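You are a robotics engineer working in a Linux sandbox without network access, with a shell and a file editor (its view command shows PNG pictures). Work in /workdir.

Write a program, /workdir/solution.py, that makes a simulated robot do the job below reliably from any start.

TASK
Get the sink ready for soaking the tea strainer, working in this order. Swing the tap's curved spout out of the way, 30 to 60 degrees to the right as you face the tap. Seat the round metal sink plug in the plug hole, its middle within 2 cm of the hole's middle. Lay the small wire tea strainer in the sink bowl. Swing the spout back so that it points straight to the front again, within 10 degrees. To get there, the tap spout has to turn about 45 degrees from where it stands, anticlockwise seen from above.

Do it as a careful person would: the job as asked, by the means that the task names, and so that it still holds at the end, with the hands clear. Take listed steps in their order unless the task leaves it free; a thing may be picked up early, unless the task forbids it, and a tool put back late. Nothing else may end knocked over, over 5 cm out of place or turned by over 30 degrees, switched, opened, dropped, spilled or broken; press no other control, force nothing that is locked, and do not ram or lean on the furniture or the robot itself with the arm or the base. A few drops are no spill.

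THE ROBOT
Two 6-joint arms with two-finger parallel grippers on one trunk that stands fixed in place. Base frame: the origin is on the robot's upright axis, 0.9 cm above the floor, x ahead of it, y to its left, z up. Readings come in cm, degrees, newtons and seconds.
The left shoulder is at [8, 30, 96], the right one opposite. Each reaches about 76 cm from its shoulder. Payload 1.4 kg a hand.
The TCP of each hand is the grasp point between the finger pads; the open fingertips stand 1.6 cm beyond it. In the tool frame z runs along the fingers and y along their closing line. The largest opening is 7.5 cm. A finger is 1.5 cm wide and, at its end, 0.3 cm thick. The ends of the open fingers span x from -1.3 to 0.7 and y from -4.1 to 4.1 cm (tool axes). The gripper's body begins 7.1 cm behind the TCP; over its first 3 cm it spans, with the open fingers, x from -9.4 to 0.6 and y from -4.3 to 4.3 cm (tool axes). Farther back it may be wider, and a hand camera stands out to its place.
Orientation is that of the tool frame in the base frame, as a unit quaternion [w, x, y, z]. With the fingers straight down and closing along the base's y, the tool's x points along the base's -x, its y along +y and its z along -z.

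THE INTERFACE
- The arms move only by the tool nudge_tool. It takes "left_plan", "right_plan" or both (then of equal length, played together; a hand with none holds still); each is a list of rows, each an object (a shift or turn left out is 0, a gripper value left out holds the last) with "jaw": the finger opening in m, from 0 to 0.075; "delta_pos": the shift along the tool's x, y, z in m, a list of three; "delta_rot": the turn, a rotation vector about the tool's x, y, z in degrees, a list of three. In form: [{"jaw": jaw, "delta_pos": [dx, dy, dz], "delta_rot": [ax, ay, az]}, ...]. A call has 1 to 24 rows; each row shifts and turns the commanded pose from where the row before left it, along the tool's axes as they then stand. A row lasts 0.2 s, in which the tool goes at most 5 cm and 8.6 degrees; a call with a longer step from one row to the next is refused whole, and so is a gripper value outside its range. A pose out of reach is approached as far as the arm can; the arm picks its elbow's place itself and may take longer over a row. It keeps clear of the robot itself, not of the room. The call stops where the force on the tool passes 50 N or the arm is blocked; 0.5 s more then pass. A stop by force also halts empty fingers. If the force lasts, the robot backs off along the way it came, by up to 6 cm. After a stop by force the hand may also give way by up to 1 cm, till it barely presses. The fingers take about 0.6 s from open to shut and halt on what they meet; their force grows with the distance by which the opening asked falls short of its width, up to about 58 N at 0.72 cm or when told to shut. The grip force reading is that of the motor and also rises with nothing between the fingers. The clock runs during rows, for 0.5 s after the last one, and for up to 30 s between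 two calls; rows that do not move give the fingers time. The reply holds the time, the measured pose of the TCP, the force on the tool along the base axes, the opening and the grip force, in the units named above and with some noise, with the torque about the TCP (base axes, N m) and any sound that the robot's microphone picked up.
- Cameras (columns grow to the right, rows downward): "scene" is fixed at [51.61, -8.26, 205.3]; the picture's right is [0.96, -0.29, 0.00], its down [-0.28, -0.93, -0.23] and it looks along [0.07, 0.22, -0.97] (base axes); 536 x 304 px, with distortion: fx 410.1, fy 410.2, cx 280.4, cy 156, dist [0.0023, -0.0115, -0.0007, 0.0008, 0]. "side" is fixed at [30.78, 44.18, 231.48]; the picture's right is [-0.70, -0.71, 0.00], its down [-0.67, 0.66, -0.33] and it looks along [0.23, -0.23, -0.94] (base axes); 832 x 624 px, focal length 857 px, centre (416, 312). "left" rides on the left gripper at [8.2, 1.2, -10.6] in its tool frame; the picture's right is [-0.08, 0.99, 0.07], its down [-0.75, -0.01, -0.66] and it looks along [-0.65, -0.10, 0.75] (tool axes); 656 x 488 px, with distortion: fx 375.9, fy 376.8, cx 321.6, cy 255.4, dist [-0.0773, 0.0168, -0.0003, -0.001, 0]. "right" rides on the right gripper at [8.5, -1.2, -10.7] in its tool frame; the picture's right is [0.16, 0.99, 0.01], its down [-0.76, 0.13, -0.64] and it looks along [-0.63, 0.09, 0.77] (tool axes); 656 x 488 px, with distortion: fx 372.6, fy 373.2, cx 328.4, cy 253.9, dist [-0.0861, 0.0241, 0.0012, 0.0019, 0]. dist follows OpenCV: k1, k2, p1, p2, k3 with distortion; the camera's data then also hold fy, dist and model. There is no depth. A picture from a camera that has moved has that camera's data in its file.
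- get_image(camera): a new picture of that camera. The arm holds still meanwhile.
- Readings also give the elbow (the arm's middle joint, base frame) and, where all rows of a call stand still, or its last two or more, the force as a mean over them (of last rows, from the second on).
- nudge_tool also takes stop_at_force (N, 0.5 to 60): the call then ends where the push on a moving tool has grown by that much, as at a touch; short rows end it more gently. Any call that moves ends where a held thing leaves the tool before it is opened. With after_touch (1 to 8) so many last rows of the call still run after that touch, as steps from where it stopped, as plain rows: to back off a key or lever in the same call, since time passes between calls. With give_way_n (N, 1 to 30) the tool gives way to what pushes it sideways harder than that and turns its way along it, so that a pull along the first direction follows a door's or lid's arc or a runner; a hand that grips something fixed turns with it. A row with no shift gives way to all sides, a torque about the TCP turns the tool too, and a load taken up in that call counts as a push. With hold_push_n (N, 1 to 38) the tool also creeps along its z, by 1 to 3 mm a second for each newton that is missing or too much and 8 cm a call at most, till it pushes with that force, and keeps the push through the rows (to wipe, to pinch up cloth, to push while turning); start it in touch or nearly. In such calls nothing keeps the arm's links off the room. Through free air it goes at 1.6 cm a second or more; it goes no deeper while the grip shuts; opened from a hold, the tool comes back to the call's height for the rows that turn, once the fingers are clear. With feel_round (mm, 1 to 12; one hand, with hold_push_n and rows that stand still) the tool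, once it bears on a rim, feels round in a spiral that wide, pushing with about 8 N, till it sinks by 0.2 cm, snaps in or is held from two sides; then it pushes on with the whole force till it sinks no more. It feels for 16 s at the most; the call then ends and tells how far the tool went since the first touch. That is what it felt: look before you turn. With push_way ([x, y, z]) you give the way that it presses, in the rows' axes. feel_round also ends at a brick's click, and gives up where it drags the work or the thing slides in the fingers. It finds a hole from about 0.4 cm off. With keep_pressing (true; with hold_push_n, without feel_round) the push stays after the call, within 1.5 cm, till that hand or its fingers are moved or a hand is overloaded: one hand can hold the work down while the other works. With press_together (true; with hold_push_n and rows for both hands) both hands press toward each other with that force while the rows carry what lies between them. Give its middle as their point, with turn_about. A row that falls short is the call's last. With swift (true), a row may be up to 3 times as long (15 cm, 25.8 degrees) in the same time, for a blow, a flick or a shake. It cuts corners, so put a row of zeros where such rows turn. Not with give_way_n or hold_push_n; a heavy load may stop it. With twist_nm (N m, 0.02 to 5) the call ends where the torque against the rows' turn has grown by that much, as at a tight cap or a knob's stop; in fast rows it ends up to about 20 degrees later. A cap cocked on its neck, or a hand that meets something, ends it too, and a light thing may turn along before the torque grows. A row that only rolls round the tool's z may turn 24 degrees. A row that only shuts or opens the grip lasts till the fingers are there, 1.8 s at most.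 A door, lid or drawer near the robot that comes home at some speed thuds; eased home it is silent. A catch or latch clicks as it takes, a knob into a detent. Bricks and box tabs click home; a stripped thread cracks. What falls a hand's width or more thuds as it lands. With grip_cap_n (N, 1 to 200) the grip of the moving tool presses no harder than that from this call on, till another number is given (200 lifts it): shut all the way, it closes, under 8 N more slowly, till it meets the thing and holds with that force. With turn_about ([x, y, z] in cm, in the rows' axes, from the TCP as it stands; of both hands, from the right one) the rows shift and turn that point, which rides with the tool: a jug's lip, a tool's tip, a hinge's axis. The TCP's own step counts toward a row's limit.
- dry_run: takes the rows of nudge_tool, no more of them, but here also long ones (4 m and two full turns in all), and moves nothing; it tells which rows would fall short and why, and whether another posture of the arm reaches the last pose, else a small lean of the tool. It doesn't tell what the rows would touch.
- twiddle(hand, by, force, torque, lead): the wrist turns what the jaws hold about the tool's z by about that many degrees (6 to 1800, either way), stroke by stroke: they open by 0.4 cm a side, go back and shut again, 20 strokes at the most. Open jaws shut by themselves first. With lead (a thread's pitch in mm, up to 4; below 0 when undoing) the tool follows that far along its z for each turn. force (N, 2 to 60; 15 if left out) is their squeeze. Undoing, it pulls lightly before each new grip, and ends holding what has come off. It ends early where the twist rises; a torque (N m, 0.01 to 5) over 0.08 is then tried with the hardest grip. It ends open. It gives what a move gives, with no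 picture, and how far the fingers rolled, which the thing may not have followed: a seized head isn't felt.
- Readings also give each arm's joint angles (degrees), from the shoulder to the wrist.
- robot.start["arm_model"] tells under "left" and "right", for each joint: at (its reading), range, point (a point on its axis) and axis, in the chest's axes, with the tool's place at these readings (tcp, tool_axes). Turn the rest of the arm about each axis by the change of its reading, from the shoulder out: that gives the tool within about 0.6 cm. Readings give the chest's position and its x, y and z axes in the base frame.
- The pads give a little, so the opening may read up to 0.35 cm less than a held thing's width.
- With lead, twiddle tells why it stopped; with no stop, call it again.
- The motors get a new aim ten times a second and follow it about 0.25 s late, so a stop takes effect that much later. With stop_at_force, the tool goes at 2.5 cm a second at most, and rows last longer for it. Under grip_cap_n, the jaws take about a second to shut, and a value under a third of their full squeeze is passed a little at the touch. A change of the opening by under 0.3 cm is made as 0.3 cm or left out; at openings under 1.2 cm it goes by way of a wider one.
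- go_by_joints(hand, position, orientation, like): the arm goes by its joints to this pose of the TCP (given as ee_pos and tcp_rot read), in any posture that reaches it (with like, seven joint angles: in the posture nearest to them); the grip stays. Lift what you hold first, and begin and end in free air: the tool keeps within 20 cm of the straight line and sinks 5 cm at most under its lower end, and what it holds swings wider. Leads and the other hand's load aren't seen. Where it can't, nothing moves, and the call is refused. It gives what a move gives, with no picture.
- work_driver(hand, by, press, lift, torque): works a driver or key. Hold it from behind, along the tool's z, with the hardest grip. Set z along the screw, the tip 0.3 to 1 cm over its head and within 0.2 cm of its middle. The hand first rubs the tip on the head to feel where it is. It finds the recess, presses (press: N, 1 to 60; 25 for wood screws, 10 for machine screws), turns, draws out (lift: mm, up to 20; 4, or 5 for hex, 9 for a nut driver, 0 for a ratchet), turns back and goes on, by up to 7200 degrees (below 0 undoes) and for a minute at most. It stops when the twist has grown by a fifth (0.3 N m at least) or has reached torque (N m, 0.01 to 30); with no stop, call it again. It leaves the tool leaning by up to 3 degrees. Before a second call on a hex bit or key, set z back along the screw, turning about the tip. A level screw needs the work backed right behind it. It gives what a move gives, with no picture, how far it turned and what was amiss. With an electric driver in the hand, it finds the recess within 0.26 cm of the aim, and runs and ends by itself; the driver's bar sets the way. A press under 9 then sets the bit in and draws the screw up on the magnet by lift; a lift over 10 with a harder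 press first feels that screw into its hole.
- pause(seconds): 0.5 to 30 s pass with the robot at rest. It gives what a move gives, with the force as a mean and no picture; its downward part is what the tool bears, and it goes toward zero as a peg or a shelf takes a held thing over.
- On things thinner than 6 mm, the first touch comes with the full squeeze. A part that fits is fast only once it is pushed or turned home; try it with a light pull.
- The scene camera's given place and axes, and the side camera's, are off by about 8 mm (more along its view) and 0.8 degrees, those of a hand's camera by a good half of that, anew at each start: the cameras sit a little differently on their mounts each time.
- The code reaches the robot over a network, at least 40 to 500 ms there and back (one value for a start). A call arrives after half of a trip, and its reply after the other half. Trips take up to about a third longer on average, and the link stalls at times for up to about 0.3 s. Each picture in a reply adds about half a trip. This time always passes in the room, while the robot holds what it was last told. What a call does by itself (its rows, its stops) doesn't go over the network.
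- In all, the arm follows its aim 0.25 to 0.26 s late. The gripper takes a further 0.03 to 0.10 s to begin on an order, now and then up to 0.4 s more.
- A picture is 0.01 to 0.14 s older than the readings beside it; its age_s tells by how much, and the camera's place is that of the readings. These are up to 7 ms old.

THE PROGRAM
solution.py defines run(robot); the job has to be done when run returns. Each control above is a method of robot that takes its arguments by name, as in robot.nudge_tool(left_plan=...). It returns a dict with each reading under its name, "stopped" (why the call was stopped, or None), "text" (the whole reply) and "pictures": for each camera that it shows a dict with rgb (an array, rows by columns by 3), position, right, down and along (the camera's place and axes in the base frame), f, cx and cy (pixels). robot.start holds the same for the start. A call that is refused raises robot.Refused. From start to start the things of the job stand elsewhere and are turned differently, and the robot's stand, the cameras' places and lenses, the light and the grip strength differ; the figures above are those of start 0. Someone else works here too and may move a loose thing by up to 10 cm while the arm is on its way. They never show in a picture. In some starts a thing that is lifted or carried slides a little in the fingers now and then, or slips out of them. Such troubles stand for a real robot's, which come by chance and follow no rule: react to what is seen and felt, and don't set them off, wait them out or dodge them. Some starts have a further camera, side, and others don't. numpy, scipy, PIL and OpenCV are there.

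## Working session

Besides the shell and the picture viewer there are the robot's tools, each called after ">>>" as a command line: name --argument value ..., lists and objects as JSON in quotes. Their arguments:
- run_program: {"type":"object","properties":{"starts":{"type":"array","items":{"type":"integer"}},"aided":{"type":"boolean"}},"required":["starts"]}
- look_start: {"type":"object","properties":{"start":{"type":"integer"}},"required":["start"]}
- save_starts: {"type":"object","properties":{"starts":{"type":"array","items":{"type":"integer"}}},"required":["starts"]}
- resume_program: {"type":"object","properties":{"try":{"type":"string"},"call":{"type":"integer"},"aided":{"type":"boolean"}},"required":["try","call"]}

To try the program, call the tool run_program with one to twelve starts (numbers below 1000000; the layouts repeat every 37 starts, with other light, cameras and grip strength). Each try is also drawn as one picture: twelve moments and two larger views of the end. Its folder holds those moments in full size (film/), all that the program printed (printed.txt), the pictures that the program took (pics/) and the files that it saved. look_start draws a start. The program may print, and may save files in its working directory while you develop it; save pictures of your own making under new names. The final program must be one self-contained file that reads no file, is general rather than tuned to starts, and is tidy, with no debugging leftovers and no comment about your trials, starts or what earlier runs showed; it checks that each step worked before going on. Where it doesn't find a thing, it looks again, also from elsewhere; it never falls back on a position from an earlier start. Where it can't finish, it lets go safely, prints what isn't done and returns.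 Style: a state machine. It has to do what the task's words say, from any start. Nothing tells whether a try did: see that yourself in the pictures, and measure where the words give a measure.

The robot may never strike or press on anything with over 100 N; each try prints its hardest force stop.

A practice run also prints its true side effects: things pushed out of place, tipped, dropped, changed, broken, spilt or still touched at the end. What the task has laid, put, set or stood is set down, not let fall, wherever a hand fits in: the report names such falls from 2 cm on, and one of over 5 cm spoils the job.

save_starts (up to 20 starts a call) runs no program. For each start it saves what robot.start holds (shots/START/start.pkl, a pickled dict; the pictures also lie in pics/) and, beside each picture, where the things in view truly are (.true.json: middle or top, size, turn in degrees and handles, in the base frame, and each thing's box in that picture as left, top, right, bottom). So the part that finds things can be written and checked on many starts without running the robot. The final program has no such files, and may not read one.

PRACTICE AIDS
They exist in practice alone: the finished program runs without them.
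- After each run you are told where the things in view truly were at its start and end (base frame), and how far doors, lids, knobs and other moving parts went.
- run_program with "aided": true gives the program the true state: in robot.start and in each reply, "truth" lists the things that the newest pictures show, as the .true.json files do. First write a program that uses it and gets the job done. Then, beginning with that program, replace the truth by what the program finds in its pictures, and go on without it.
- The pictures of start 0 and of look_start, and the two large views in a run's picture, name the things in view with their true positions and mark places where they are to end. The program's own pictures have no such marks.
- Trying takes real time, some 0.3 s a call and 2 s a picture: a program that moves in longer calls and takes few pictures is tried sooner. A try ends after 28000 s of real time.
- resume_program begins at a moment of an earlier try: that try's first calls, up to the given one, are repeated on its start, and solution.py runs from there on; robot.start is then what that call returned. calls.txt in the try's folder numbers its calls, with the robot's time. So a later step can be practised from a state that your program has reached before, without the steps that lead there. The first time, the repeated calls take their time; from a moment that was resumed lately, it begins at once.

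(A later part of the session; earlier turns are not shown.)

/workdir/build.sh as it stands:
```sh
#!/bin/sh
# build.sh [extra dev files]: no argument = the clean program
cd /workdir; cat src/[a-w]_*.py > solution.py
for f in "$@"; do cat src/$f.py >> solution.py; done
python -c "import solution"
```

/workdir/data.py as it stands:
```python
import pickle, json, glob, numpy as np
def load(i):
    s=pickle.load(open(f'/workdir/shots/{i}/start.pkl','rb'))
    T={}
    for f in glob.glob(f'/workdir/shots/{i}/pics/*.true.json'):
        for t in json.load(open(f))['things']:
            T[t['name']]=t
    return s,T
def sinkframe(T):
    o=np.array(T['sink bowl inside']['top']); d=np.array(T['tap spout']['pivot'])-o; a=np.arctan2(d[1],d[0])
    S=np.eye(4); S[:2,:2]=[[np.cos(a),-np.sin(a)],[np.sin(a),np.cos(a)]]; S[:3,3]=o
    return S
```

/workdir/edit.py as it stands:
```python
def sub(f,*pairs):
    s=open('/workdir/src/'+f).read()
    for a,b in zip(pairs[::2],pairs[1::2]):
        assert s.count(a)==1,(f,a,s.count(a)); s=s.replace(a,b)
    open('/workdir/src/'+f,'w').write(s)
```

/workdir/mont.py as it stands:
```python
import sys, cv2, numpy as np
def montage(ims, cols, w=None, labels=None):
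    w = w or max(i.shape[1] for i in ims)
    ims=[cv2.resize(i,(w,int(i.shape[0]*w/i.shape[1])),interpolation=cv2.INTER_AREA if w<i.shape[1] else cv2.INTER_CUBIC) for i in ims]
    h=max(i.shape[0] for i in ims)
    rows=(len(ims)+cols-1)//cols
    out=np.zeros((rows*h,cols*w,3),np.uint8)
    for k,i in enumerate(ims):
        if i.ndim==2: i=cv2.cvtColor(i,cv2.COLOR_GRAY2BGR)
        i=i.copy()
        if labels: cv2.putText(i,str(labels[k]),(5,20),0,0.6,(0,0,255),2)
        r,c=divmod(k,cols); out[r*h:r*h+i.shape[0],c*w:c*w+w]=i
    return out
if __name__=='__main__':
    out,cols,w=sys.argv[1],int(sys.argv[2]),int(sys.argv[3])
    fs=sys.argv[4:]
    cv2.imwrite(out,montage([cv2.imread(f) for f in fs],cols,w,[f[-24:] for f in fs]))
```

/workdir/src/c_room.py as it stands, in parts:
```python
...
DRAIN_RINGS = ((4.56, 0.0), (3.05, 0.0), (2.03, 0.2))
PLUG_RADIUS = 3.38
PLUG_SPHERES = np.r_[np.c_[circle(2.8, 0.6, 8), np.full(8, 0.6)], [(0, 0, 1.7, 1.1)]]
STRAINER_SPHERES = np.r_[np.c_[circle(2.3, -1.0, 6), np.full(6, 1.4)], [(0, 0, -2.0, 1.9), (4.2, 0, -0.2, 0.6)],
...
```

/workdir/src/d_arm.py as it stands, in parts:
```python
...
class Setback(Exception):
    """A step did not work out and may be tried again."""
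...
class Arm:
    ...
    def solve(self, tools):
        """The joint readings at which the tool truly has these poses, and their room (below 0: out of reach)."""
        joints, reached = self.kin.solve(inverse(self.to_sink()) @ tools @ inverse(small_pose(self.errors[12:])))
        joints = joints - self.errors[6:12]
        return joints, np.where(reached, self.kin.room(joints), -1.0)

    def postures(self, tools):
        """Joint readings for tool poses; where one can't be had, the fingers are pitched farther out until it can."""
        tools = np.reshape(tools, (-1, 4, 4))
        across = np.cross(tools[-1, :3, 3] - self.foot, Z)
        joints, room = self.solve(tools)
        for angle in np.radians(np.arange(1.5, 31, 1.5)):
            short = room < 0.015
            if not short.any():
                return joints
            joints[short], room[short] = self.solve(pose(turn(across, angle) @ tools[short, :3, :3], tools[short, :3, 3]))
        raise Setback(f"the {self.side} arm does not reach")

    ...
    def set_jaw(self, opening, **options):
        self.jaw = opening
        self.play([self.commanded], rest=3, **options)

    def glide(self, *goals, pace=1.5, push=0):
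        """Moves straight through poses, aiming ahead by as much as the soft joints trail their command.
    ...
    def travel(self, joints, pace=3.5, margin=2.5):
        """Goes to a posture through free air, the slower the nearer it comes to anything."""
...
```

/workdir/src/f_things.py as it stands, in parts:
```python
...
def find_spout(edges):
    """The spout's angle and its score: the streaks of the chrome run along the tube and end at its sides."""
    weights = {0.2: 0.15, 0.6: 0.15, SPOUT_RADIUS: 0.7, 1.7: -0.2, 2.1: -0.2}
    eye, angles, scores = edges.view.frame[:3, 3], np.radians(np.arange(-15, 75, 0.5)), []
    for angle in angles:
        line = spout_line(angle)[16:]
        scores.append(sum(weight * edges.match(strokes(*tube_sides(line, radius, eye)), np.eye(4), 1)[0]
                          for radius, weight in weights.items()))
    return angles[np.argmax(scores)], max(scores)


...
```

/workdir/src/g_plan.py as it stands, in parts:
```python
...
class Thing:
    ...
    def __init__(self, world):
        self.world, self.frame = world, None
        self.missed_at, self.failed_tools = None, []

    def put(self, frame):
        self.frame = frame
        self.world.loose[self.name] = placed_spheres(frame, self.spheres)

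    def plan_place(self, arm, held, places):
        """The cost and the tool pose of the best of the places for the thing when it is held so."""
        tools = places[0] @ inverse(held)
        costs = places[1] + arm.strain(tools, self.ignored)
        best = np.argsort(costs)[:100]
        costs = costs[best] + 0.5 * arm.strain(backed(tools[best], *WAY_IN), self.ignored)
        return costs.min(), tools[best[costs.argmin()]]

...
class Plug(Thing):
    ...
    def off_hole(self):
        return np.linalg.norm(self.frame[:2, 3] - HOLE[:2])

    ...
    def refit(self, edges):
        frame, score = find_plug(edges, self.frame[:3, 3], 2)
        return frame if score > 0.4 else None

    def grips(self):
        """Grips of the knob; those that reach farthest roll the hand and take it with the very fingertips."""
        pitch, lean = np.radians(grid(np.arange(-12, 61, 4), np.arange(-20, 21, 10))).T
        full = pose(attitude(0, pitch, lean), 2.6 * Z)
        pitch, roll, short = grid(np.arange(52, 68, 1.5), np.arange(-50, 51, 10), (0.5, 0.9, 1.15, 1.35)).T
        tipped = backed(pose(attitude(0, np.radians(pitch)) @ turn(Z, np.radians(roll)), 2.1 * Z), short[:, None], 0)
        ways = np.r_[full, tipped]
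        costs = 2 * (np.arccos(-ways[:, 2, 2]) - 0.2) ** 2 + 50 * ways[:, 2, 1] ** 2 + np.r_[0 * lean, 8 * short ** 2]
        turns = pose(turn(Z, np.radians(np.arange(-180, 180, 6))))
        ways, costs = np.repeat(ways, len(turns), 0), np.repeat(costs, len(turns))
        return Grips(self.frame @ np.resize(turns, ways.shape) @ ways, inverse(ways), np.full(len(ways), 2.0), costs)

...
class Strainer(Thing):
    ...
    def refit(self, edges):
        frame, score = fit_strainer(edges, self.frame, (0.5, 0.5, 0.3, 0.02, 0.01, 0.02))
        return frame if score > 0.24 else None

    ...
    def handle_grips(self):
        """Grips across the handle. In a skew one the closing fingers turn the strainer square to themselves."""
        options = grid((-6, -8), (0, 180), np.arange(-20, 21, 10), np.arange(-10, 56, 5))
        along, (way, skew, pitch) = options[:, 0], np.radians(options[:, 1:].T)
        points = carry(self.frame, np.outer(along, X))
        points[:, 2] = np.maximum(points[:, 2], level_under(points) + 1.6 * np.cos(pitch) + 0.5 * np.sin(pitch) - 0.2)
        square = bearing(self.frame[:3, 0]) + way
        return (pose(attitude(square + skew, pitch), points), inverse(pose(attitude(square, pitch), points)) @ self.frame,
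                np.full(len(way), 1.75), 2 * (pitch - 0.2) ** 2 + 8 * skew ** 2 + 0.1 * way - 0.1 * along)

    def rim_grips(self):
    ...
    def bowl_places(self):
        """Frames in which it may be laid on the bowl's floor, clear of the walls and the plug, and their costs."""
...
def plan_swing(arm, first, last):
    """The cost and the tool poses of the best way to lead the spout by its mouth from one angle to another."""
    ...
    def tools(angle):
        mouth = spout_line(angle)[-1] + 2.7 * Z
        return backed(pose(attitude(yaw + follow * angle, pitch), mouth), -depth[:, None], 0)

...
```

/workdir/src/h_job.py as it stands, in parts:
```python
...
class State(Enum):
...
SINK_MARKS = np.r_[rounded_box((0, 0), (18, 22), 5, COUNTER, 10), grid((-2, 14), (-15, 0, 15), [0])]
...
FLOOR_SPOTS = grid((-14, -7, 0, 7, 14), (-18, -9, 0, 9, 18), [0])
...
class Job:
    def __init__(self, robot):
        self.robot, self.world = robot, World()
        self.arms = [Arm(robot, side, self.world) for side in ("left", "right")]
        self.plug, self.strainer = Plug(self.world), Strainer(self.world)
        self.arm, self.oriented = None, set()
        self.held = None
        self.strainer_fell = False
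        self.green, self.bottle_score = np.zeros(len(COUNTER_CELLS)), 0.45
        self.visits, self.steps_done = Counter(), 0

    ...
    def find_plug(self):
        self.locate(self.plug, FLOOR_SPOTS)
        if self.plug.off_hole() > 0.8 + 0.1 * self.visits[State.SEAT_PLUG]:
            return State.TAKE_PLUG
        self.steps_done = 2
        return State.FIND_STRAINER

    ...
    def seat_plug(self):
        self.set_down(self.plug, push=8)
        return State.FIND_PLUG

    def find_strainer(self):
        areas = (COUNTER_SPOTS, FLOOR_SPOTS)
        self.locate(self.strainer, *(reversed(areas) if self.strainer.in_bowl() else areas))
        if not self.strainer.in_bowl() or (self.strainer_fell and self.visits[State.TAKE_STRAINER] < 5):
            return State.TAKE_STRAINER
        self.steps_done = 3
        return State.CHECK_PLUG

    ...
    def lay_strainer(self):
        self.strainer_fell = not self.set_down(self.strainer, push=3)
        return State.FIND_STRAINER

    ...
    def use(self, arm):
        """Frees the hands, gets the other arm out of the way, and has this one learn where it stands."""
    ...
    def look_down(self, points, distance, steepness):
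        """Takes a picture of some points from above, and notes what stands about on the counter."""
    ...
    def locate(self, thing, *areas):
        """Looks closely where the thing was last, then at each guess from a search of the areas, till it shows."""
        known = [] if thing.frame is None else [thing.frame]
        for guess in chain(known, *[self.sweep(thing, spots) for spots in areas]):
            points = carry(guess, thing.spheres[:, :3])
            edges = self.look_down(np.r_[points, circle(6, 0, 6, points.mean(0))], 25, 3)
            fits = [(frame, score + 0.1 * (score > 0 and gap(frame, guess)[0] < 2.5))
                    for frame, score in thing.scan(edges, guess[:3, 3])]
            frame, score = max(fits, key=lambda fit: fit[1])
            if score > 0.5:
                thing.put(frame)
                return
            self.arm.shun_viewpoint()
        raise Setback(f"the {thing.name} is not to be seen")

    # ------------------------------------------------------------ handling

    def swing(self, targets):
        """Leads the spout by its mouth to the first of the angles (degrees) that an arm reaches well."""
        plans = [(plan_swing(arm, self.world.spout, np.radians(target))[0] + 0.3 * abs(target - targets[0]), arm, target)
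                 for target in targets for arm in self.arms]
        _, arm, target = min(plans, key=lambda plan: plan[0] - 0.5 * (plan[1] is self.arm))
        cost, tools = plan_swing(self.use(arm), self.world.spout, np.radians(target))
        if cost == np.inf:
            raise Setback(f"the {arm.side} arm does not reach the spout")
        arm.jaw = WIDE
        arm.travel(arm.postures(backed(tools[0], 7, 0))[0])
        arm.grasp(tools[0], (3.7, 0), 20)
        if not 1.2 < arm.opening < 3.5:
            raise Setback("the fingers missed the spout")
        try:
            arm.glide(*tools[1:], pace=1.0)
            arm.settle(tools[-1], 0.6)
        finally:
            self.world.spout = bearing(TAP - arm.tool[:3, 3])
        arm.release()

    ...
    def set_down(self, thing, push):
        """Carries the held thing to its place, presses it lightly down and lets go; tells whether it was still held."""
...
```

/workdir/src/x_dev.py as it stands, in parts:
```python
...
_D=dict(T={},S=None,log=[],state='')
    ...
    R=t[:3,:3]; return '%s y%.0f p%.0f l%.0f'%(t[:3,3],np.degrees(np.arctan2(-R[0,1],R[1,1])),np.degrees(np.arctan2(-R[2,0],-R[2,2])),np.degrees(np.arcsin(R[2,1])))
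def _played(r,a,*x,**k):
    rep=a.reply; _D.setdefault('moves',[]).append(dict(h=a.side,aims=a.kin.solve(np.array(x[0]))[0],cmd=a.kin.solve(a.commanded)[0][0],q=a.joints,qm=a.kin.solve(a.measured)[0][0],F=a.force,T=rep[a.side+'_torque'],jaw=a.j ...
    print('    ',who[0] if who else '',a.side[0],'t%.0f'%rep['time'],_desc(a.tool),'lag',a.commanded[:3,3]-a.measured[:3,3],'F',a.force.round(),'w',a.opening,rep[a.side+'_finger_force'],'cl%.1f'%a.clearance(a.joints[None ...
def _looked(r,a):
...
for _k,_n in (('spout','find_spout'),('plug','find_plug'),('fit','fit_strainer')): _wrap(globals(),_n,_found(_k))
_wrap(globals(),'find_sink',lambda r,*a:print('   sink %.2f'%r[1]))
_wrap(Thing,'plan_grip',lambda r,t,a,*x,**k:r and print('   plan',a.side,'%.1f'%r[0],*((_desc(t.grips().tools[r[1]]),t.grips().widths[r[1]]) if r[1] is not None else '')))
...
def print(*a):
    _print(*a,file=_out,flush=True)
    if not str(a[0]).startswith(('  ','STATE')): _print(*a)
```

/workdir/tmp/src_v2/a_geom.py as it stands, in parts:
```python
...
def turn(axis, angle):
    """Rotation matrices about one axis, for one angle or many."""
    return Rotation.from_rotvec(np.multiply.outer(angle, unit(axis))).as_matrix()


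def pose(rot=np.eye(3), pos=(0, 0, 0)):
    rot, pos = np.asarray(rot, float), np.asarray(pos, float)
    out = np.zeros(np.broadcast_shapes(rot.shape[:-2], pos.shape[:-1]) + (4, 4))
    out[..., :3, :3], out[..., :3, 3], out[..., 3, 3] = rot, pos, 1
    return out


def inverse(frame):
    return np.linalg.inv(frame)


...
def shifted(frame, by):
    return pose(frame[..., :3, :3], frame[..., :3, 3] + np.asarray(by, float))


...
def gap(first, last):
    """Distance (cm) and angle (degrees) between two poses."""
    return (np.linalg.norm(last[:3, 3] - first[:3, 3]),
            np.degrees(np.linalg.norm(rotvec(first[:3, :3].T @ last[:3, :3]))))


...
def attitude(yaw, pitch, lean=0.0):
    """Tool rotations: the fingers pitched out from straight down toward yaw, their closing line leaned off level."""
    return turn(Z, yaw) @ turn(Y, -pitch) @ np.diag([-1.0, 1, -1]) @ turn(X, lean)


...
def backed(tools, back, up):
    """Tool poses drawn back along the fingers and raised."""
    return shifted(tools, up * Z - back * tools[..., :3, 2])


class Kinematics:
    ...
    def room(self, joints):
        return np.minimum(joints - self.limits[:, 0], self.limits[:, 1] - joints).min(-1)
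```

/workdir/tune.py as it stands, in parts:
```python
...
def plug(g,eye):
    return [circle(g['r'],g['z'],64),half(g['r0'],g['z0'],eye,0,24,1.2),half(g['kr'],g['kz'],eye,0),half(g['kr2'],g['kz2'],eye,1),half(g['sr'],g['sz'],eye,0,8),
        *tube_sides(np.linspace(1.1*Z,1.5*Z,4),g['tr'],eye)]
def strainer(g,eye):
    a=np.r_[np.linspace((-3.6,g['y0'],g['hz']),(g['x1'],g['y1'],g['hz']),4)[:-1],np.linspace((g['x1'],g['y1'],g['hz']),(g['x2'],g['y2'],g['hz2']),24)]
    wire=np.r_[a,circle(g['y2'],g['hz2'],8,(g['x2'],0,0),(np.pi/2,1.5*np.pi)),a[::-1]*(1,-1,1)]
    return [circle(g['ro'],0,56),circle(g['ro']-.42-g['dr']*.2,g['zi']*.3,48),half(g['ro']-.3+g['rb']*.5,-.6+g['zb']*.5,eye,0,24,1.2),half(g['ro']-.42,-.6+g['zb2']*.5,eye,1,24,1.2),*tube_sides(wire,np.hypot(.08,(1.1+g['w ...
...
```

View /workdir/tmp/m.png

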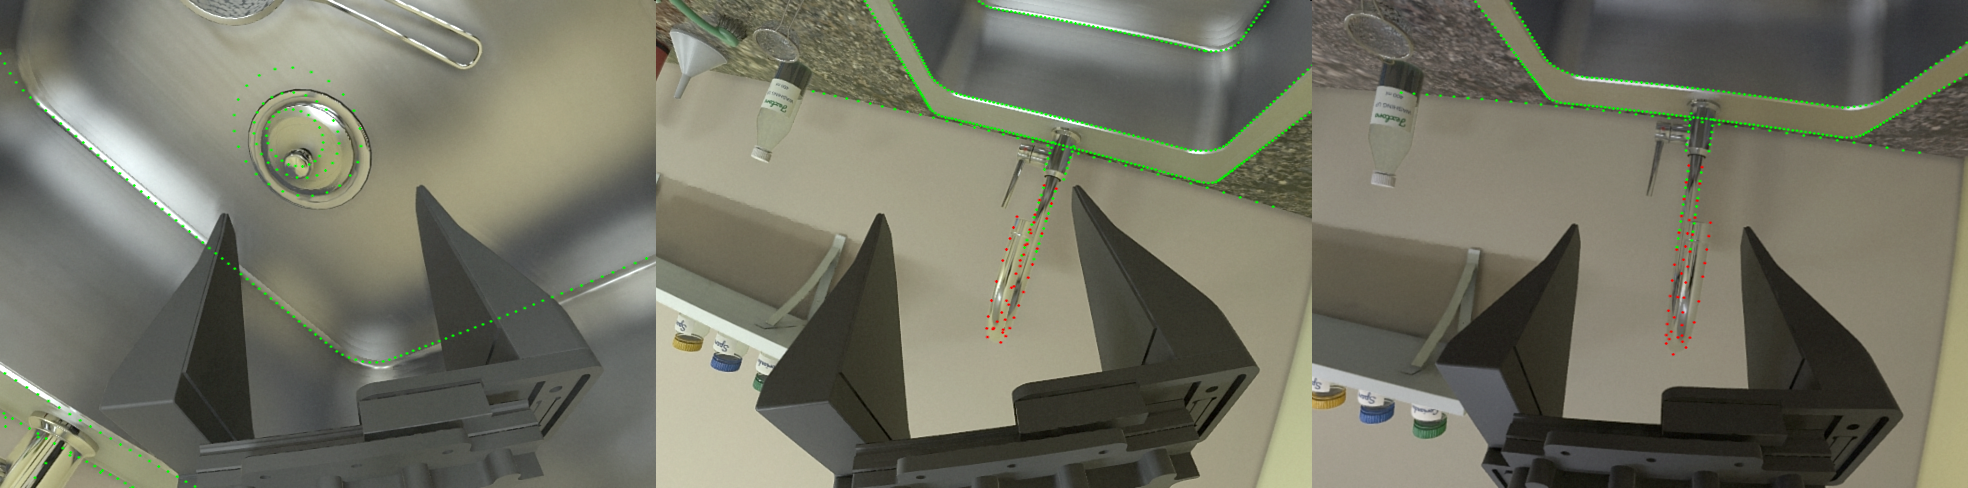

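```bash
cd /workdir && export OMP_NUM_THREADS=1 OPENBLAS_NUM_THREADS=1 && python - <<'E'
from edit import sub
sub('f_things.py','np.arange(-15, 75, 0.5)','np.arange(-1, 75, 0.5)')
sub('g_plan.py','''        full = pose(attitude(0, pitch, lean), 2.6 * Z)
''','''        full = backed(pose(attitude(0, pitch, lean), PLUG_KNOB), 0.5, 0)
''','turn(Z, np.radians(roll)), 2.1 * Z), short','turn(Z, np.radians(roll)), PLUG_KNOB), short',
'''        return (pose(attitude(square + skew, pitch), points), inverse(pose(attitude(square, pitch), points)) @ self.frame,
                np.full(len(way), 1.75), 2 * (pitch - 0.2) ** 2 + 8 * skew ** 2 + 0.1 * way - 0.1 * along)
''','''        held = inverse(pose(attitude(square, pitch), points)) @ self.frame
        costs = 2 * (pitch - 0.2) ** 2 + 8 * skew ** 2 + 0.1 * way - 0.1 * along
        return pose(attitude(square + skew, pitch), points), held, np.full(len(way), 1.75), costs
''')
sub('c_room.py','PLUG_RADIUS = 3.38\n','PLUG_RADIUS, PLUG_KNOB = 3.38, np.array([0.0, 0.0, 2.1])\n')
sub('d_arm.py','''            joints[short], room[short] = self.solve(pose(turn(across, angle) @ tools[short, :3, :3], tools[short, :3, 3]))
''','''            pitched = pose(turn(across, angle) @ tools[short, :3, :3], tools[short, :3, 3])
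            joints[short], room[short] = self.solve(pitched)
''')
sub('h_job.py','''        self.locate(self.plug, FLOOR_SPOTS)
        if self.plug.off_hole() > 0.8 + 0.1 * self.visits[State.SEAT_PLUG]:
''','''        if not self.plug_within(1.0 + 0.07 * self.visits[State.SEAT_PLUG]):
''','''        self.locate(self.plug, FLOOR_SPOTS)
        if self.plug.off_hole() < 1.2 + 0.07 * self.visits[State.SEAT_PLUG]:
''','''        if self.plug_within(1.7):
''','''        raise Setback(f"the {thing.name} is not to be seen")
''','''        raise Setback(f"the {thing.name} is not to be seen")

    def plug_within(self, limit):
        """Whether the plug lies that near the hole's middle. A near miss is measured again against the whole sink."""
        self.locate(self.plug, FLOOR_SPOTS)
        if limit < self.plug.off_hole() < 3:
            frame = self.plug.refit(self.look_down(SINK_MARKS, 40, 3))
            if frame is not None:
                self.plug.put(frame)
        return self.plug.off_hole() <= limit
''','''        plans = [(plan_swing(arm, self.world.spout, np.radians(target))[0] + 0.3 * abs(target - targets[0]), arm, target)
                 for target in targets for arm in self.arms]
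''','''        start = self.world.spout
        plans = [(plan_swing(arm, start, np.radians(target))[0] + 0.3 * abs(target - targets[0]), arm, target)
                 for target in targets for arm in self.arms]
''','plan_swing(self.use(arm), self.world.spout, np.radians(target))','plan_swing(self.use(arm), start, np.radians(target))')
E
python - <<'E'
from dev import *
import json
for i in range(37):
    s=load(i); 
    s,T=(s if isinstance(s,tuple) else (s,None))[:2]
    S=sinkframe(T) if T else None
    S=S if isinstance(S,np.ndarray) else None
    p=np.array(T['plug']['centre']); h=np.array(T['kitchen sink plug hole']['top'])
    print(i,round(np.linalg.norm((p-h)[:2]),1),end='; ')
E
cat t12.py | head -30
```

```text
0 11.8; 1 16.0; 2 3.5; 3 18.1; 4 8.7; 5 11.7; 6 7.4; 7 4.4; 8 16.6; 9 11.3; 10 11.1; 11 8.5; 12 14.9; 13 11.0; 14 2.3; 15 22.2; 16 7.5; 17 17.9; 18 13.2; 19 7.9; 20 3.6; 21 2.2; 22 13.7; 23 2.9; 24 13.0; 25 14.9; 26 18.4; 27 8.8; 28 9.7; 29 5.4; 30 5.9; 31 13.3; 32 10.4; 33 14.0; 34 15.2; 35 22.7; 36 15.8; from dev import *
from multiprocessing import Pool
import dev; dev.fit_camera=lambda p,c,o:c
class F: pass
def desc(t):
    R=t[:3,:3]; return 'p%.0f l%.0f'%(np.degrees(np.arccos(-R[2,2])),np.degrees(np.arcsin(R[2,1])))
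def cl(a,th,t,n='G'):
    pts,r=a.spheres(a.solve(t[None])[0],4.5); D=(a.world.distance(pts,th.ignored)-r)[0]
    return ' %s[%d:%.1f]'%(n,D.argmin(),D.min()) if D.min()<1.3 else ''
def plan(th,A):
    txt=''; cs=[]
    for a,o in (A,A[::-1]):
        pl=th.places(o); c,k=th.plan_grip(a,pl); g=th.grips(); cs.append(c)
        if k is not None:
            P=th.plan_place(a,g.held[k],pl)[1]@g.held[k]
            txt+=' %s%.1f %s%s'%(a.side[0].upper(),c,desc(g.tools[k]),' rim' if g.widths[k]<1 else '')+cl(a,th,g.tools[k])+cl(a,th,P@inverse(g.held[k]),'P')+(' RELAY' if (P[2,3]>10 or th.name=='plug' and np.linalg.norm(P[:2,3]-HOLE[:2])>.1) else '')
    if min(cs)>12 and th.name!='plug':
        for a in A: c,t,_=th.plan_drag(a); txt+=' drag %.1f %s'%(c,desc(t)) if c<np.inf else ''
    return txt
def one(i):
    s,T=load(i); w=World(); w.sink=S=sinkframe(T); f=F(); f.start=s; txt='%2d'%i; t0=time.time()
    A=[Arm(f,h,w) for h in('left','right')]
    txt+=' sw %.1f'%min(plan_swing(a,0,np.radians(45))[0] for a in A); w.spout=np.radians(45)
    p=Plug(w); p.put(pose(pos=carry(inverse(S),T['plug']['centre'])*[1,1,0])); txt+=' |'+plan(p,A); p.put(pose(pos=HOLE))
    t=T['tea strainer']; G=inverse(S)@pose(turn(Z,np.radians(t['yaw'])),t['centre']); G[2,3]=17
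    st=Strainer(w); st.put(G@pose(pos=(4.6,0,0))@UPRIGHT); txt+=' |'+plan(st,A)
    return txt
if __name__=='__main__': print('\n'.join(Pool(2).map(one,[int(a) for a in sys.argv[1:]] or range(37),1)))
```

```bash
cd /workdir && export OMP_NUM_THREADS=1 OPENBLAS_NUM_THREADS=1 && python - <<'E'
from edit import sub
sub('g_plan.py','''        self.world, self.frame = world, None
''','''        self.world, self.frame, self.set_by_hand = world, None, False
''')
sub('h_job.py','''        if not self.plug_within(1.0 + 0.07 * self.visits[State.SEAT_PLUG]):
''','''        seated = self.plug_within(1.0 + 0.07 * self.visits[State.SEAT_PLUG])
        if not seated or (not self.plug.set_by_hand and self.visits[State.TAKE_PLUG] < 5):
''','''        self.set_down(self.plug, push=8)
''','''        self.plug.set_by_hand = self.set_down(self.plug, push=8)
''','''        self.strainer_fell = False
''','','(self.strainer_fell and self','(not self.strainer.set_by_hand and self',
'self.strainer_fell = not self.set_down','self.strainer.set_by_hand = self.set_down')
E
cat > src/x_blind.py <<'E'
_fv=Job.fixed_view
def _blind(s,c):
    v=_fv(s,c); v.rgb=v.rgb*0+np.random.randint(90,99,v.rgb.shape).astype(np.uint8); return v
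Job.fixed_view=_blind
E
cat > src/x_drop.py <<'E'
_sd=Job.set_down
def _drop(s,thing,push):
    a=s.arm
    if thing.name=='strainer' and not _D.get('dropped'):
        c,place=thing.plan_place(a,s.held,thing.bowl_places())
        if c<np.inf:
            _D['dropped']=1
            a.glide(shifted(a.tool,2.5*Z),pace=1.0); a.travel(a.postures(shifted(place,20*Z))[0],pace=2.,margin=2.)
            a.set_jaw(4); a.set_jaw(0); raise Setback('test drop')
    return _sd(s,thing,push)
Job.set_down=_drop
E
./build.sh x_dev x_blind x_drop && echo built && python t12.py 1 2 3 15 17 26 34 35
```

```text
built
 1 sw 0.9 | L3.1 p16 l10 | R4.2 p45 l0
 2 sw 1.0 | L3.7 p48 l0 | R12.1 p45 l0 RELAY drag 15.1 p68 l66 drag 3.1 p48 l-15
 3 sw 0.0 | R39.5 p63 l-35 G[40:0.7] P[40:0.7] | R0.7 p25 l0
15 sw 1.2 | L2.6 p41 l8 | R9.6 p35 l0 RELAY
17 sw 0.5 | L4.1 p49 l7 | R5.1 p45 l0
26 sw 0.7 | L1.8 p44 l0 | L4.8 p55 l0 R4.0 p40 l0
34 sw 1.0 | L3.1 p44 l0 | L11.7 p55 l0 rim G[40:0.7] R1.9 p35 l0
35 sw 0.0 | L7.0 p47 l14 G[47:1.3] | L3.4 p45 l0 rim R14.6 p50 l0 rim RELAY
```

>>> run_program --starts '[2035,2040,2059,2044,2042,2056]' --aided true

```text
start 2035: the program ran to its end; ended at 13 s after 7 calls; force stops 0; side effects: none; picture: runs/024_start2035/film.png
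truly, at the start (base frame, cm): tap spout middle [77.9, 24.0, 117.3], turned to 0.0 degrees (shut 0.0, open 60.0); plug middle [70.9, 13.2, 74.5], turned -78.0 degrees; kitchen sink plug hole top [65.2, 23.5, 73.1], turned -88.0 degrees; tea strainer middle [64.6, -8.2, 92.5], turned 19.0 degrees; sink bowl inside top [62.2, 23.3, 73.1], turned -88.0 degrees; sponge middle [44.1, -25.6, 91.7]; dish cloth middle [55.4, -65.0, 90.2], its own corners [[38.2, -50.9, 90.2], [41.3, -81.1, 90.2], [71.6, -78.5, 90.2], [68.5, -48.4, 90.2]], 100% lying open; dish brush middle [62.7, -38.2, 92.1], turned 24.0 degrees; top sink unit drawer middle [58.5, -54.9, 77.8], slid to 0.0 (shut 0.0, open 47.5)
truly, at the end (base frame, cm): tap spout middle [77.9, 24.0, 117.3], turned to 0.0 degrees (shut 0.0, open 60.0); plug middle [70.9, 13.2, 74.5], turned -78.0 degrees; kitchen sink plug hole top [65.2, 23.5, 73.1], turned -88.0 degrees; tea strainer middle [64.6, -8.2, 92.5], turned 19.0 degrees; sink bowl inside top [62.2, 23.3, 73.1], turned -88.0 degrees; sponge middle [44.1, -25.6, 91.7]; dish cloth middle [55.4, -65.0, 90.2], its own corners [[38.2, -50.9, 90.2], [41.3, -81.1, 90.2], [71.6, -78.5, 90.2], [68.5, -48.4, 90.2]], 100% lying open; dish brush middle [62.7, -38.2, 92.1], turned 24.0 degrees; top sink unit drawer middle [58.5, -54.9, 77.8], slid to 0.0 (shut 0.0, open 47.5)
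truly, parts that move: tap spout turns from 0 (shut) to 60 (open) degrees: 0 at the start, 0 to 0 on the way, 0 at the end; top sink unit drawer slides from 0 (shut) to 475 (open) mm: 0 at the start, 0 to 0 on the way, 0 at the end
Setback in find_sink: the sink is not to be seen
Setback in find_sink: the sink is not to be seen
CRASH ValueError('matmul: Input operand 0 does not have enough dimensions (has 0, gufunc core with signature (n?,k),(k,m?)->(n?,m?) requires 1)')

start 2040: the program ran to its end; ended at 13 s after 7 calls; force stops 0; side effects: none; picture: runs/024_start2040/film.png
truly, at the start (base frame, cm): tap spout middle [40.6, 86.4, 119.0], turned to 0.0 degrees (shut 0.0, open 60.0); plug middle [22.3, 82.3, 76.1], turned -57.0 degrees; kitchen sink plug hole top [32.5, 76.6, 74.8], turned -39.0 degrees; tea strainer middle [50.6, 40.8, 94.2], turned -117.0 degrees; sink bowl inside top [30.6, 74.2, 74.8], turned -39.0 degrees; sponge middle [58.8, 30.8, 93.4]; dish brush middle [69.8, 26.3, 93.8], turned 70.0 degrees
truly, at the end (base frame, cm): tap spout middle [40.6, 86.4, 119.0], turned to 0.0 degrees (shut 0.0, open 60.0); plug middle [22.3, 82.3, 76.1], turned -57.0 degrees; kitchen sink plug hole top [32.5, 76.6, 74.8], turned -39.0 degrees; tea strainer middle [50.6, 40.8, 94.2], turned -117.0 degrees; sink bowl inside top [30.6, 74.2, 74.8], turned -39.0 degrees; sponge middle [58.8, 30.8, 93.4]
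truly, parts that move: tap spout turns from 0 (shut) to 60 (open) degrees: 0 at the start, 0 to 0 on the way, 0 at the end
Setback in find_sink: the sink is not to be seen
Setback in find_sink: the sink is not to be seen
CRASH ValueError('matmul: Input operand 0 does not have enough dimensions (has 0, gufunc core with signature (n?,k),(k,m?)->(n?,m?) requires 1)')

start 2059: the program ran to its end; ended at 15 s after 7 calls; force stops 0; side effects: none; picture: runs/024_start2059/film.png
truly, at the start (base frame, cm): tap spout middle [75.2, -60.5, 118.1], turned to 0.0 degrees (shut 0.0, open 60.0); plug middle [59.8, -61.1, 75.2], turned 9.0 degrees; kitchen sink plug hole top [67.3, -50.5, 73.8], turned -142.0 degrees; tea strainer middle [41.1, -74.5, 93.2], turned 129.0 degrees; sink bowl inside top [65.4, -48.2, 73.8], turned -142.0 degrees; sponge middle [20.0, -59.9, 92.5]
truly, at the end (base frame, cm): tap spout middle [75.2, -60.5, 118.1], turned to 0.0 degrees (shut 0.0, open 60.0); plug middle [59.8, -61.1, 75.2], turned 9.0 degrees; kitchen sink plug hole top [67.3, -50.5, 73.8], turned -142.0 degrees; tea strainer middle [41.1, -74.5, 93.2], turned 129.0 degrees; sink bowl inside top [65.4, -48.2, 73.8], turned -142.0 degrees; sponge middle [20.0, -59.9, 92.5]
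truly, parts that move: tap spout turns from 0 (shut) to 60 (open) degrees: 0 at the start, 0 to 0 on the way, 0 at the end
Setback in find_sink: the sink is not to be seen
Setback in find_sink: the sink is not to be seen
CRASH ValueError('matmul: Input operand 0 does not have enough dimensions (has 0, gufunc core with signature (n?,k),(k,m?)->(n?,m?) requires 1)')

start 2044: the program ran to its end; ended at 13 s after 7 calls; force stops 0; side effects: none; picture: runs/024_start2044/film.png
truly, at the start (base frame, cm): tap spout middle [79.8, 24.1, 118.7], turned to 0.0 degrees (shut 0.0, open 60.0); plug middle [75.7, 32.0, 75.8], turned -153.0 degrees; kitchen sink plug hole top [67.1, 24.7, 74.5], turned -93.0 degrees; tea strainer middle [60.2, -13.9, 93.8], turned -52.0 degrees; sink bowl inside top [64.1, 24.9, 74.5], turned -93.0 degrees; sponge middle [39.7, -23.4, 93.1]; dish cloth middle [49.3, -62.5, 91.5], its own corners [[33.4, -46.9, 91.5], [33.8, -77.2, 91.6], [64.2, -77.4, 91.5], [63.8, -47.2, 91.5]], 100% lying open; dish brush middle [56.6, -34.8, 93.4], turned -2.0 degrees; top sink unit drawer middle [53.3, -52.7, 79.1], slid to 0.0 (shut 0.0, open 47.5)
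truly, at the end (base frame, cm): tap spout middle [79.8, 24.1, 118.7], turned to 0.0 degrees (shut 0.0, open 60.0); plug middle [75.7, 32.0, 75.8], turned -153.0 degrees; kitchen sink plug hole top [67.1, 24.7, 74.5], turned -93.0 degrees; tea strainer middle [60.2, -13.9, 93.8], turned -52.0 degrees; sink bowl inside top [64.1, 24.9, 74.5], turned -93.0 degrees; sponge middle [39.7, -23.4, 93.1]; dish cloth middle [49.3, -62.5, 91.5], its own corners [[33.4, -46.9, 91.5], [33.8, -77.2, 91.6], [64.2, -77.4, 91.5], [63.8, -47.2, 91.5]], 100% lying open; dish brush middle [56.6, -34.8, 93.4], turned -2.0 degrees; top sink unit drawer middle [53.3, -52.7, 79.1], slid to 0.0 (shut 0.0, open 47.5)
truly, parts that move: tap spout turns from 0 (shut) to 60 (open) degrees: 0 at the start, 0 to 0 on the way, 0 at the end; top sink unit drawer slides from 0 (shut) to 475 (open) mm: 0 at the start, 0 to 0 on the way, 0 at the end
Setback in find_sink: the sink is not to be seen
Setback in find_sink: the sink is not to be seen
CRASH ValueError('matmul: Input operand 0 does not have enough dimensions (has 0, gufunc core with signature (n?,k),(k,m?)->(n?,m?) requires 1)')

start 2042: the program ran to its end; ended at 15 s after 7 calls; force stops 0; side effects: none; picture: runs/024_start2042/film.png
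truly, at the start (base frame, cm): tap spout middle [62.6, 70.2, 117.8], turned to 0.0 degrees (shut 0.0, open 60.0); plug middle [56.4, 59.4, 74.9], turned 174.0 degrees; kitchen sink plug hole top [52.9, 62.0, 73.6], turned -50.0 degrees; tea strainer middle [72.6, 24.2, 93.0], turned 130.0 degrees; sink bowl inside top [50.6, 60.0, 73.6], turned -50.0 degrees; sponge middle [66.7, 13.7, 92.2]
truly, at the end (base frame, cm): tap spout middle [62.6, 70.2, 117.8], turned to 0.0 degrees (shut 0.0, open 60.0); plug middle [56.4, 59.4, 74.9], turned 174.0 degrees; kitchen sink plug hole top [52.9, 62.0, 73.6], turned -50.0 degrees; tea strainer middle [72.6, 24.2, 93.0], turned 130.0 degrees; sink bowl inside top [50.6, 60.0, 73.6], turned -50.0 degrees
truly, parts that move: tap spout turns from 0 (shut) to 60 (open) degrees: 0 at the start, 0 to 0 on the way, 0 at the end
Setback in find_sink: the sink is not to be seen
Setback in find_sink: the sink is not to be seen
CRASH ValueError('matmul: Input operand 0 does not have enough dimensions (has 0, gufunc core with signature (n?,k),(k,m?)->(n?,m?) requires 1)')

start 2056: the program ran to its end; ended at 15 s after 7 calls; force stops 0; side effects: none; picture: runs/024_start2056/film.png
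truly, at the start (base frame, cm): tap spout middle [77.1, 13.6, 118.2], turned to 0.0 degrees (shut 0.0, open 60.0); plug middle [62.6, 12.6, 75.3], turned -91.0 degrees; kitchen sink plug hole top [64.4, 13.8, 74.0], turned -91.0 degrees; tea strainer middle [55.3, -19.0, 93.3], turned -154.0 degrees; sink bowl inside top [61.4, 13.9, 74.0], turned -91.0 degrees; sponge middle [40.2, -34.8, 92.6]; dish brush middle [56.2, -44.9, 92.9], turned 12.0 degrees; dish cloth middle [49.1, -73.8, 91.0], its own corners [[32.8, -58.7, 91.1], [34.0, -89.0, 91.1], [64.4, -88.3, 91.1], [63.2, -58.1, 91.1]], 100% lying open; top sink unit drawer middle [52.8, -63.9, 78.6], slid to 0.0 (shut 0.0, open 47.5)
truly, at the end (base frame, cm): tap spout middle [77.1, 13.6, 118.2], turned to 0.0 degrees (shut 0.0, open 60.0); plug middle [62.6, 12.6, 75.3], turned -91.0 degrees; kitchen sink plug hole top [64.4, 13.8, 74.0], turned -91.0 degrees; tea strainer middle [55.3, -19.0, 93.3], turned -154.0 degrees; sink bowl inside top [61.4, 13.9, 74.0], turned -91.0 degrees; sponge middle [40.2, -34.8, 92.6]; dish brush middle [56.2, -44.9, 92.9], turned 12.0 degrees; dish cloth middle [49.1, -73.8, 91.0], its own corners [[32.8, -58.7, 91.1], [34.0, -89.0, 91.1], [64.4, -88.3, 91.1], [63.2, -58.1, 91.1]], 100% lying open; top sink unit drawer middle [52.8, -63.9, 78.6], slid to 0.0 (shut 0.0, open 47.5)
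truly, parts that move: tap spout turns from 0 (shut) to 60 (open) degrees: 0 at the start, 0 to 0 on the way, 0 at the end; top sink unit drawer slides from 0 (shut) to 475 (open) mm: 0 at the start, 0 to 0 on the way, 0 at the end
Setback in find_sink: the sink is not to be seen
Setback in find_sink: the sink is not to be seen
CRASH ValueError('matmul: Input operand 0 does not have enough dimensions (has 0, gufunc core with signature (n?,k),(k,m?)->(n?,m?) requires 1)')
```

```bash
cd /workdir && tail -22 runs/024_start2035/trace.txt | cut -c1-170; ls runs/024_start2035/pics | tr '\n' ' '; python - <<'E'
from dev import *
ims=[]
for s in (2035,2040,2059):
    for h in ('left','right'):
        f=sorted(glob.glob('runs/024_start%d/pics/*_%s.png'%(s,h)))[-1]; ims.append(cv2.pyrDown(cv2.imread(f)))
cv2.imwrite('tmp/m.png',montage(ims,4))
E
```

```text
              ~~~~~~~~~~~~^^
  File "solution.py", line 607, in look_out
    self.play([raised, *between(raised, lookout, np.linspace(0.1, 1, 10))])
    ~~~~~~~~~^^^^^^^^^^^^^^^^^^^^^^^^^^^^^^^^^^^^^^^^^^^^^^^^^^^^^^^^^^^^^^
  File "solution.py", line 1576, in g
    finally: after(r,*a,**k)
             ~~~~~^^^^^^^^^^
  File "solution.py", line 1582, in _played
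    print('    ',who[0] if who else '',a.side[0],'t%.0f'%rep['time'],_desc(a.tool),'lag',a.commanded[:3,3]-a.measured[:3,3],'F',a.force.round(),'w',a.opening,rep[a.side+'
                                                                           ^^^^^^
  File "solution.py", line 550, in tool
    return (self.tool_at(self.joints) @ inverse(self.kin.forward(self.joints)))[0] @ self.measured
            ~~~~~~~~~~~~^^^^^^^^^^^^^
  File "solution.py", line 546, in tool_at
    return self.to_sink(errors) @ self.kin.forward(joints + errors[..., 6:12]) @ small_pose(errors[..., 12:])
           ~~~~~~~~~~~~^^^^^^^^
  File "solution.py", line 542, in to_sink
    return inverse(self.world.sink @ small_pose(errors[..., :6]))
                   ~~~~~~~~~~~~~~~~^~~~~~~~~~~~~~~~~~~~~~~~~~~~~
ValueError: matmul: Input operand 0 does not have enough dimensions (has 0, gufunc core with signature (n?,k),(k,m?)->(n?,m?) requires 1)

CRASH ValueError('matmul: Input operand 0 does not have enough dimensions (has 0, gufunc core with signature (n?,k),(k,m?)->(n?,m?) requires 1)')
000_left.json 000_left.png 000_right.json 000_right.png 000_scene.json 000_scene.png 000_side.json 000_side.png 001_scene.json 001_scene.png 002_side.json 002_side.png 003_scene.json 003_scene.png 004_side.json 004_side.png 005_scene.json 005_scene.png 006_side.json 006_side.png 
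```

View /workdir/tmp/m.png

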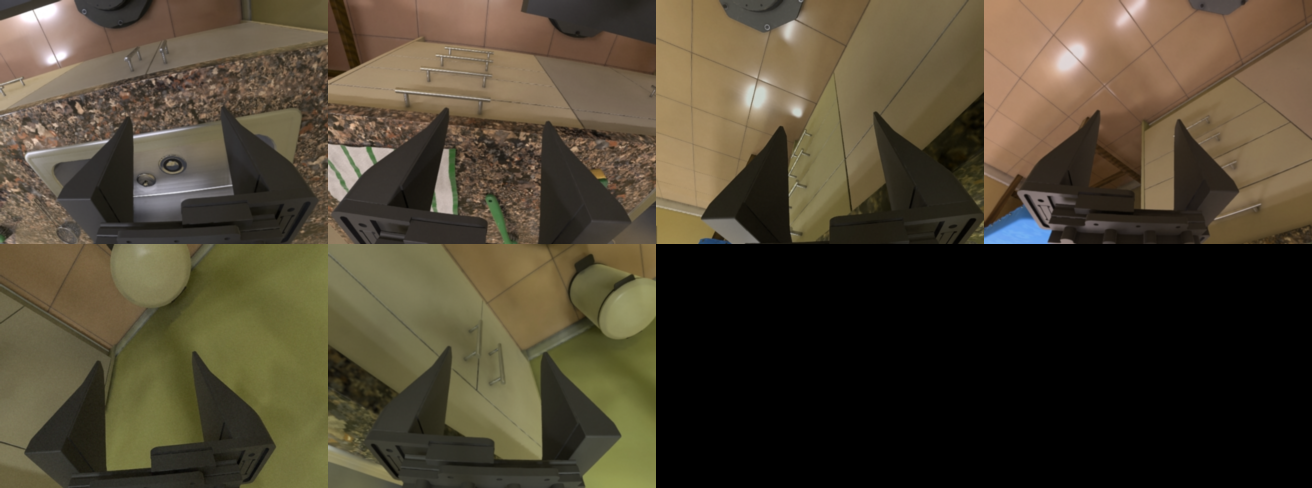

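```bash
cd /workdir && export OMP_NUM_THREADS=1 OPENBLAS_NUM_THREADS=1 && python - <<'E'
from edit import sub
sub('x_dev.py','''def _played(r,a,*x,**k):
''','''def _played(r,a,*x,**k):
    if a.world.sink is None: return
''',"print('   sink %.2f'%r[1])","print('   sink %.2f'%r[1]+('(%.0f)'%gap(r[0],_D['S'])[0] if _D['S'] is not None else ''))")
E
./build.sh x_dev x_blind x_drop && echo built; n=0; for d in runs/0[12]*; do [ -f $d/pics/000_side.png ] || { echo -n "$d "; n=$((n+1)); }; done; echo $n; for d in shots/*; do ls $d/pics 2>/dev/null | grep -q side || echo -n "$d "; done
```

```text
built
0
```

>>> run_program --starts '[2001,2040,2035]' --aided true

```text
start 2001: the program ran to its end; ended at 177 s after 90 calls; force stops 0; side effects: none; picture: runs/025_start2001/film.png
truly, at the start (base frame, cm): tap spout middle [75.1, -56.3, 117.6], turned to 0.0 degrees (shut 0.0, open 60.0); plug middle [79.6, -33.9, 74.7], turned 170.0 degrees; kitchen sink plug hole top [66.7, -46.6, 73.4], turned -139.0 degrees; tea strainer middle [32.2, -72.9, 92.7], turned -98.0 degrees; sink bowl inside top [64.8, -44.4, 73.4], turned -139.0 degrees; sponge middle [16.8, -68.8, 92.0]; dish brush middle [10.2, -81.0, 92.4], turned -55.0 degrees; washing-up liquid bottle middle [35.2, -88.0, 100.3], turned 172.0 degrees; bottle cap middle [35.2, -88.0, 109.7], turned 172.0 degrees
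truly, at the end (base frame, cm): tap spout middle [72.4, -61.7, 117.6], turned to 45.5 degrees (shut 0.0, open 60.0); plug middle [79.6, -33.3, 74.7], turned 169.0 degrees; kitchen sink plug hole top [66.7, -46.6, 73.4], turned -139.0 degrees; tea strainer middle [32.2, -72.9, 92.7], turned -98.0 degrees; sink bowl inside top [64.8, -44.4, 73.4], turned -139.0 degrees
truly, parts that move: tap spout turns from 0 (shut) to 60 (open) degrees: 0 at the start, -1.4 to 45.5 on the way, 45.5 at the end; tap lever turns from 0 (shut) to 40 (open) degrees: 0 at the start, 0 to 0 on the way, 0 at the end; left sink unit sink cupboard door turns from 0 (shut) to 94 (open) degrees: 0 at the start, 0 to 0 on the way, 0 at the end
Setback in find_sink: the sink is not to be seen
Setback in find_sink: the sink is not to be seen
Setback in take_plug: the fingers missed the plug
Setback in take_plug: the fingers missed the plug
Setback in take_plug: the fingers missed the plug
Setback in seat_plug: the right arm was stopped: stopped in row 4 (right hand): the held thing left the tool; the commanded pose is now the measured one
Setback in take_plug: no arm reaches the plug
Setback in take_plug: no arm reaches the plug
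Setback in take_plug: no arm reaches the plug
Setback in take_plug: no arm reaches the plug
Setback in take_plug: no arm reaches the plug
Setback in take_plug: no arm reaches the plug
Not done: seating the plug; laying the strainer in the bowl; swinging the spout back.

start 2040: the program ran to its end; ended at 221 s after 95 calls; force stops 0; side effects: none; picture: runs/025_start2040/film.png
truly, at the start (base frame, cm): tap spout middle [40.6, 86.4, 119.0], turned to 0.0 degrees (shut 0.0, open 60.0); plug middle [22.3, 82.3, 76.1], turned -57.0 degrees; kitchen sink plug hole top [32.5, 76.6, 74.8], turned -39.0 degrees; tea strainer middle [50.6, 40.8, 94.2], turned -117.0 degrees; sink bowl inside top [30.6, 74.2, 74.8], turned -39.0 degrees; sponge middle [58.8, 30.8, 93.4]; dish brush middle [69.8, 26.3, 93.8], turned 70.0 degrees
truly, at the end (base frame, cm): tap spout middle [40.8, 86.2, 119.0], turned to 1.8 degrees (shut 0.0, open 60.0); plug middle [33.0, 76.8, 76.1], turned -99.0 degrees; kitchen sink plug hole top [32.5, 76.6, 74.8], turned -39.0 degrees; tea strainer middle [22.2, 82.0, 77.2], turned -139.0 degrees; sink bowl inside top [30.6, 74.2, 74.8], turned -39.0 degrees; sponge middle [58.8, 30.8, 93.4]
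truly, parts that move: tap spout turns from 0 (shut) to 60 (open) degrees: 0 at the start, -0.1 to 45.4 on the way, 1.8 at the end; tap lever turns from 0 (shut) to 40 (open) degrees: 0 at the start, 0 to 0 on the way, 0 at the end; top sink unit drawer slides from 0 (shut) to 475 (open) mm: 0 at the start, 0 to 0 on the way, 0 at the end
Setback in find_sink: the sink is not to be seen
Setback in find_sink: the sink is not to be seen
Setback in lay_strainer: test drop
Done.

start 2035: the program ran to its end; ended at 268 s after 115 calls; force stops 0; side effects: strainer was dropped, not set down; tea strainer was let fall 19 cm into its place; picture: runs/025_start2035/film.png
truly, at the start (base frame, cm): tap spout middle [77.9, 24.0, 117.3], turned to 0.0 degrees (shut 0.0, open 60.0); plug middle [70.9, 13.2, 74.5], turned -78.0 degrees; kitchen sink plug hole top [65.2, 23.5, 73.1], turned -88.0 degrees; tea strainer middle [64.6, -8.2, 92.5], turned 19.0 degrees; sink bowl inside top [62.2, 23.3, 73.1], turned -88.0 degrees; sponge middle [44.1, -25.6, 91.7]; dish cloth middle [55.4, -65.0, 90.2], its own corners [[38.2, -50.9, 90.2], [41.3, -81.1, 90.2], [71.6, -78.5, 90.2], [68.5, -48.4, 90.2]], 100% lying open; dish brush middle [62.7, -38.2, 92.1], turned 24.0 degrees; top sink unit drawer middle [58.5, -54.9, 77.8], slid to 0.0 (shut 0.0, open 47.5)
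truly, at the end (base frame, cm): tap spout middle [77.9, 23.6, 117.3], turned to 3.1 degrees (shut 0.0, open 60.0); plug middle [65.2, 23.4, 74.5], turned -127.0 degrees; kitchen sink plug hole top [65.2, 23.5, 73.1], turned -88.0 degrees; tea strainer middle [54.8, 23.1, 75.5], turned -97.0 degrees; sink bowl inside top [62.2, 23.3, 73.1], turned -88.0 degrees; sponge middle [44.1, -25.6, 91.7]
truly, parts that move: tap spout turns from 0 (shut) to 60 (open) degrees: 0 at the start, -2.4 to 46.1 on the way, 3.1 at the end; top sink unit drawer slides from 0 (shut) to 475 (open) mm: 0 at the start, 0 to 0 on the way, 0 at the end; tap lever turns from 0 (shut) to 40 (open) degrees: 0 at the start, 0 to 0 on the way, 0 at the end
Setback in find_sink: the sink is not to be seen
Setback in find_sink: the sink is not to be seen
Setback in lay_strainer: test drop
Done.
```

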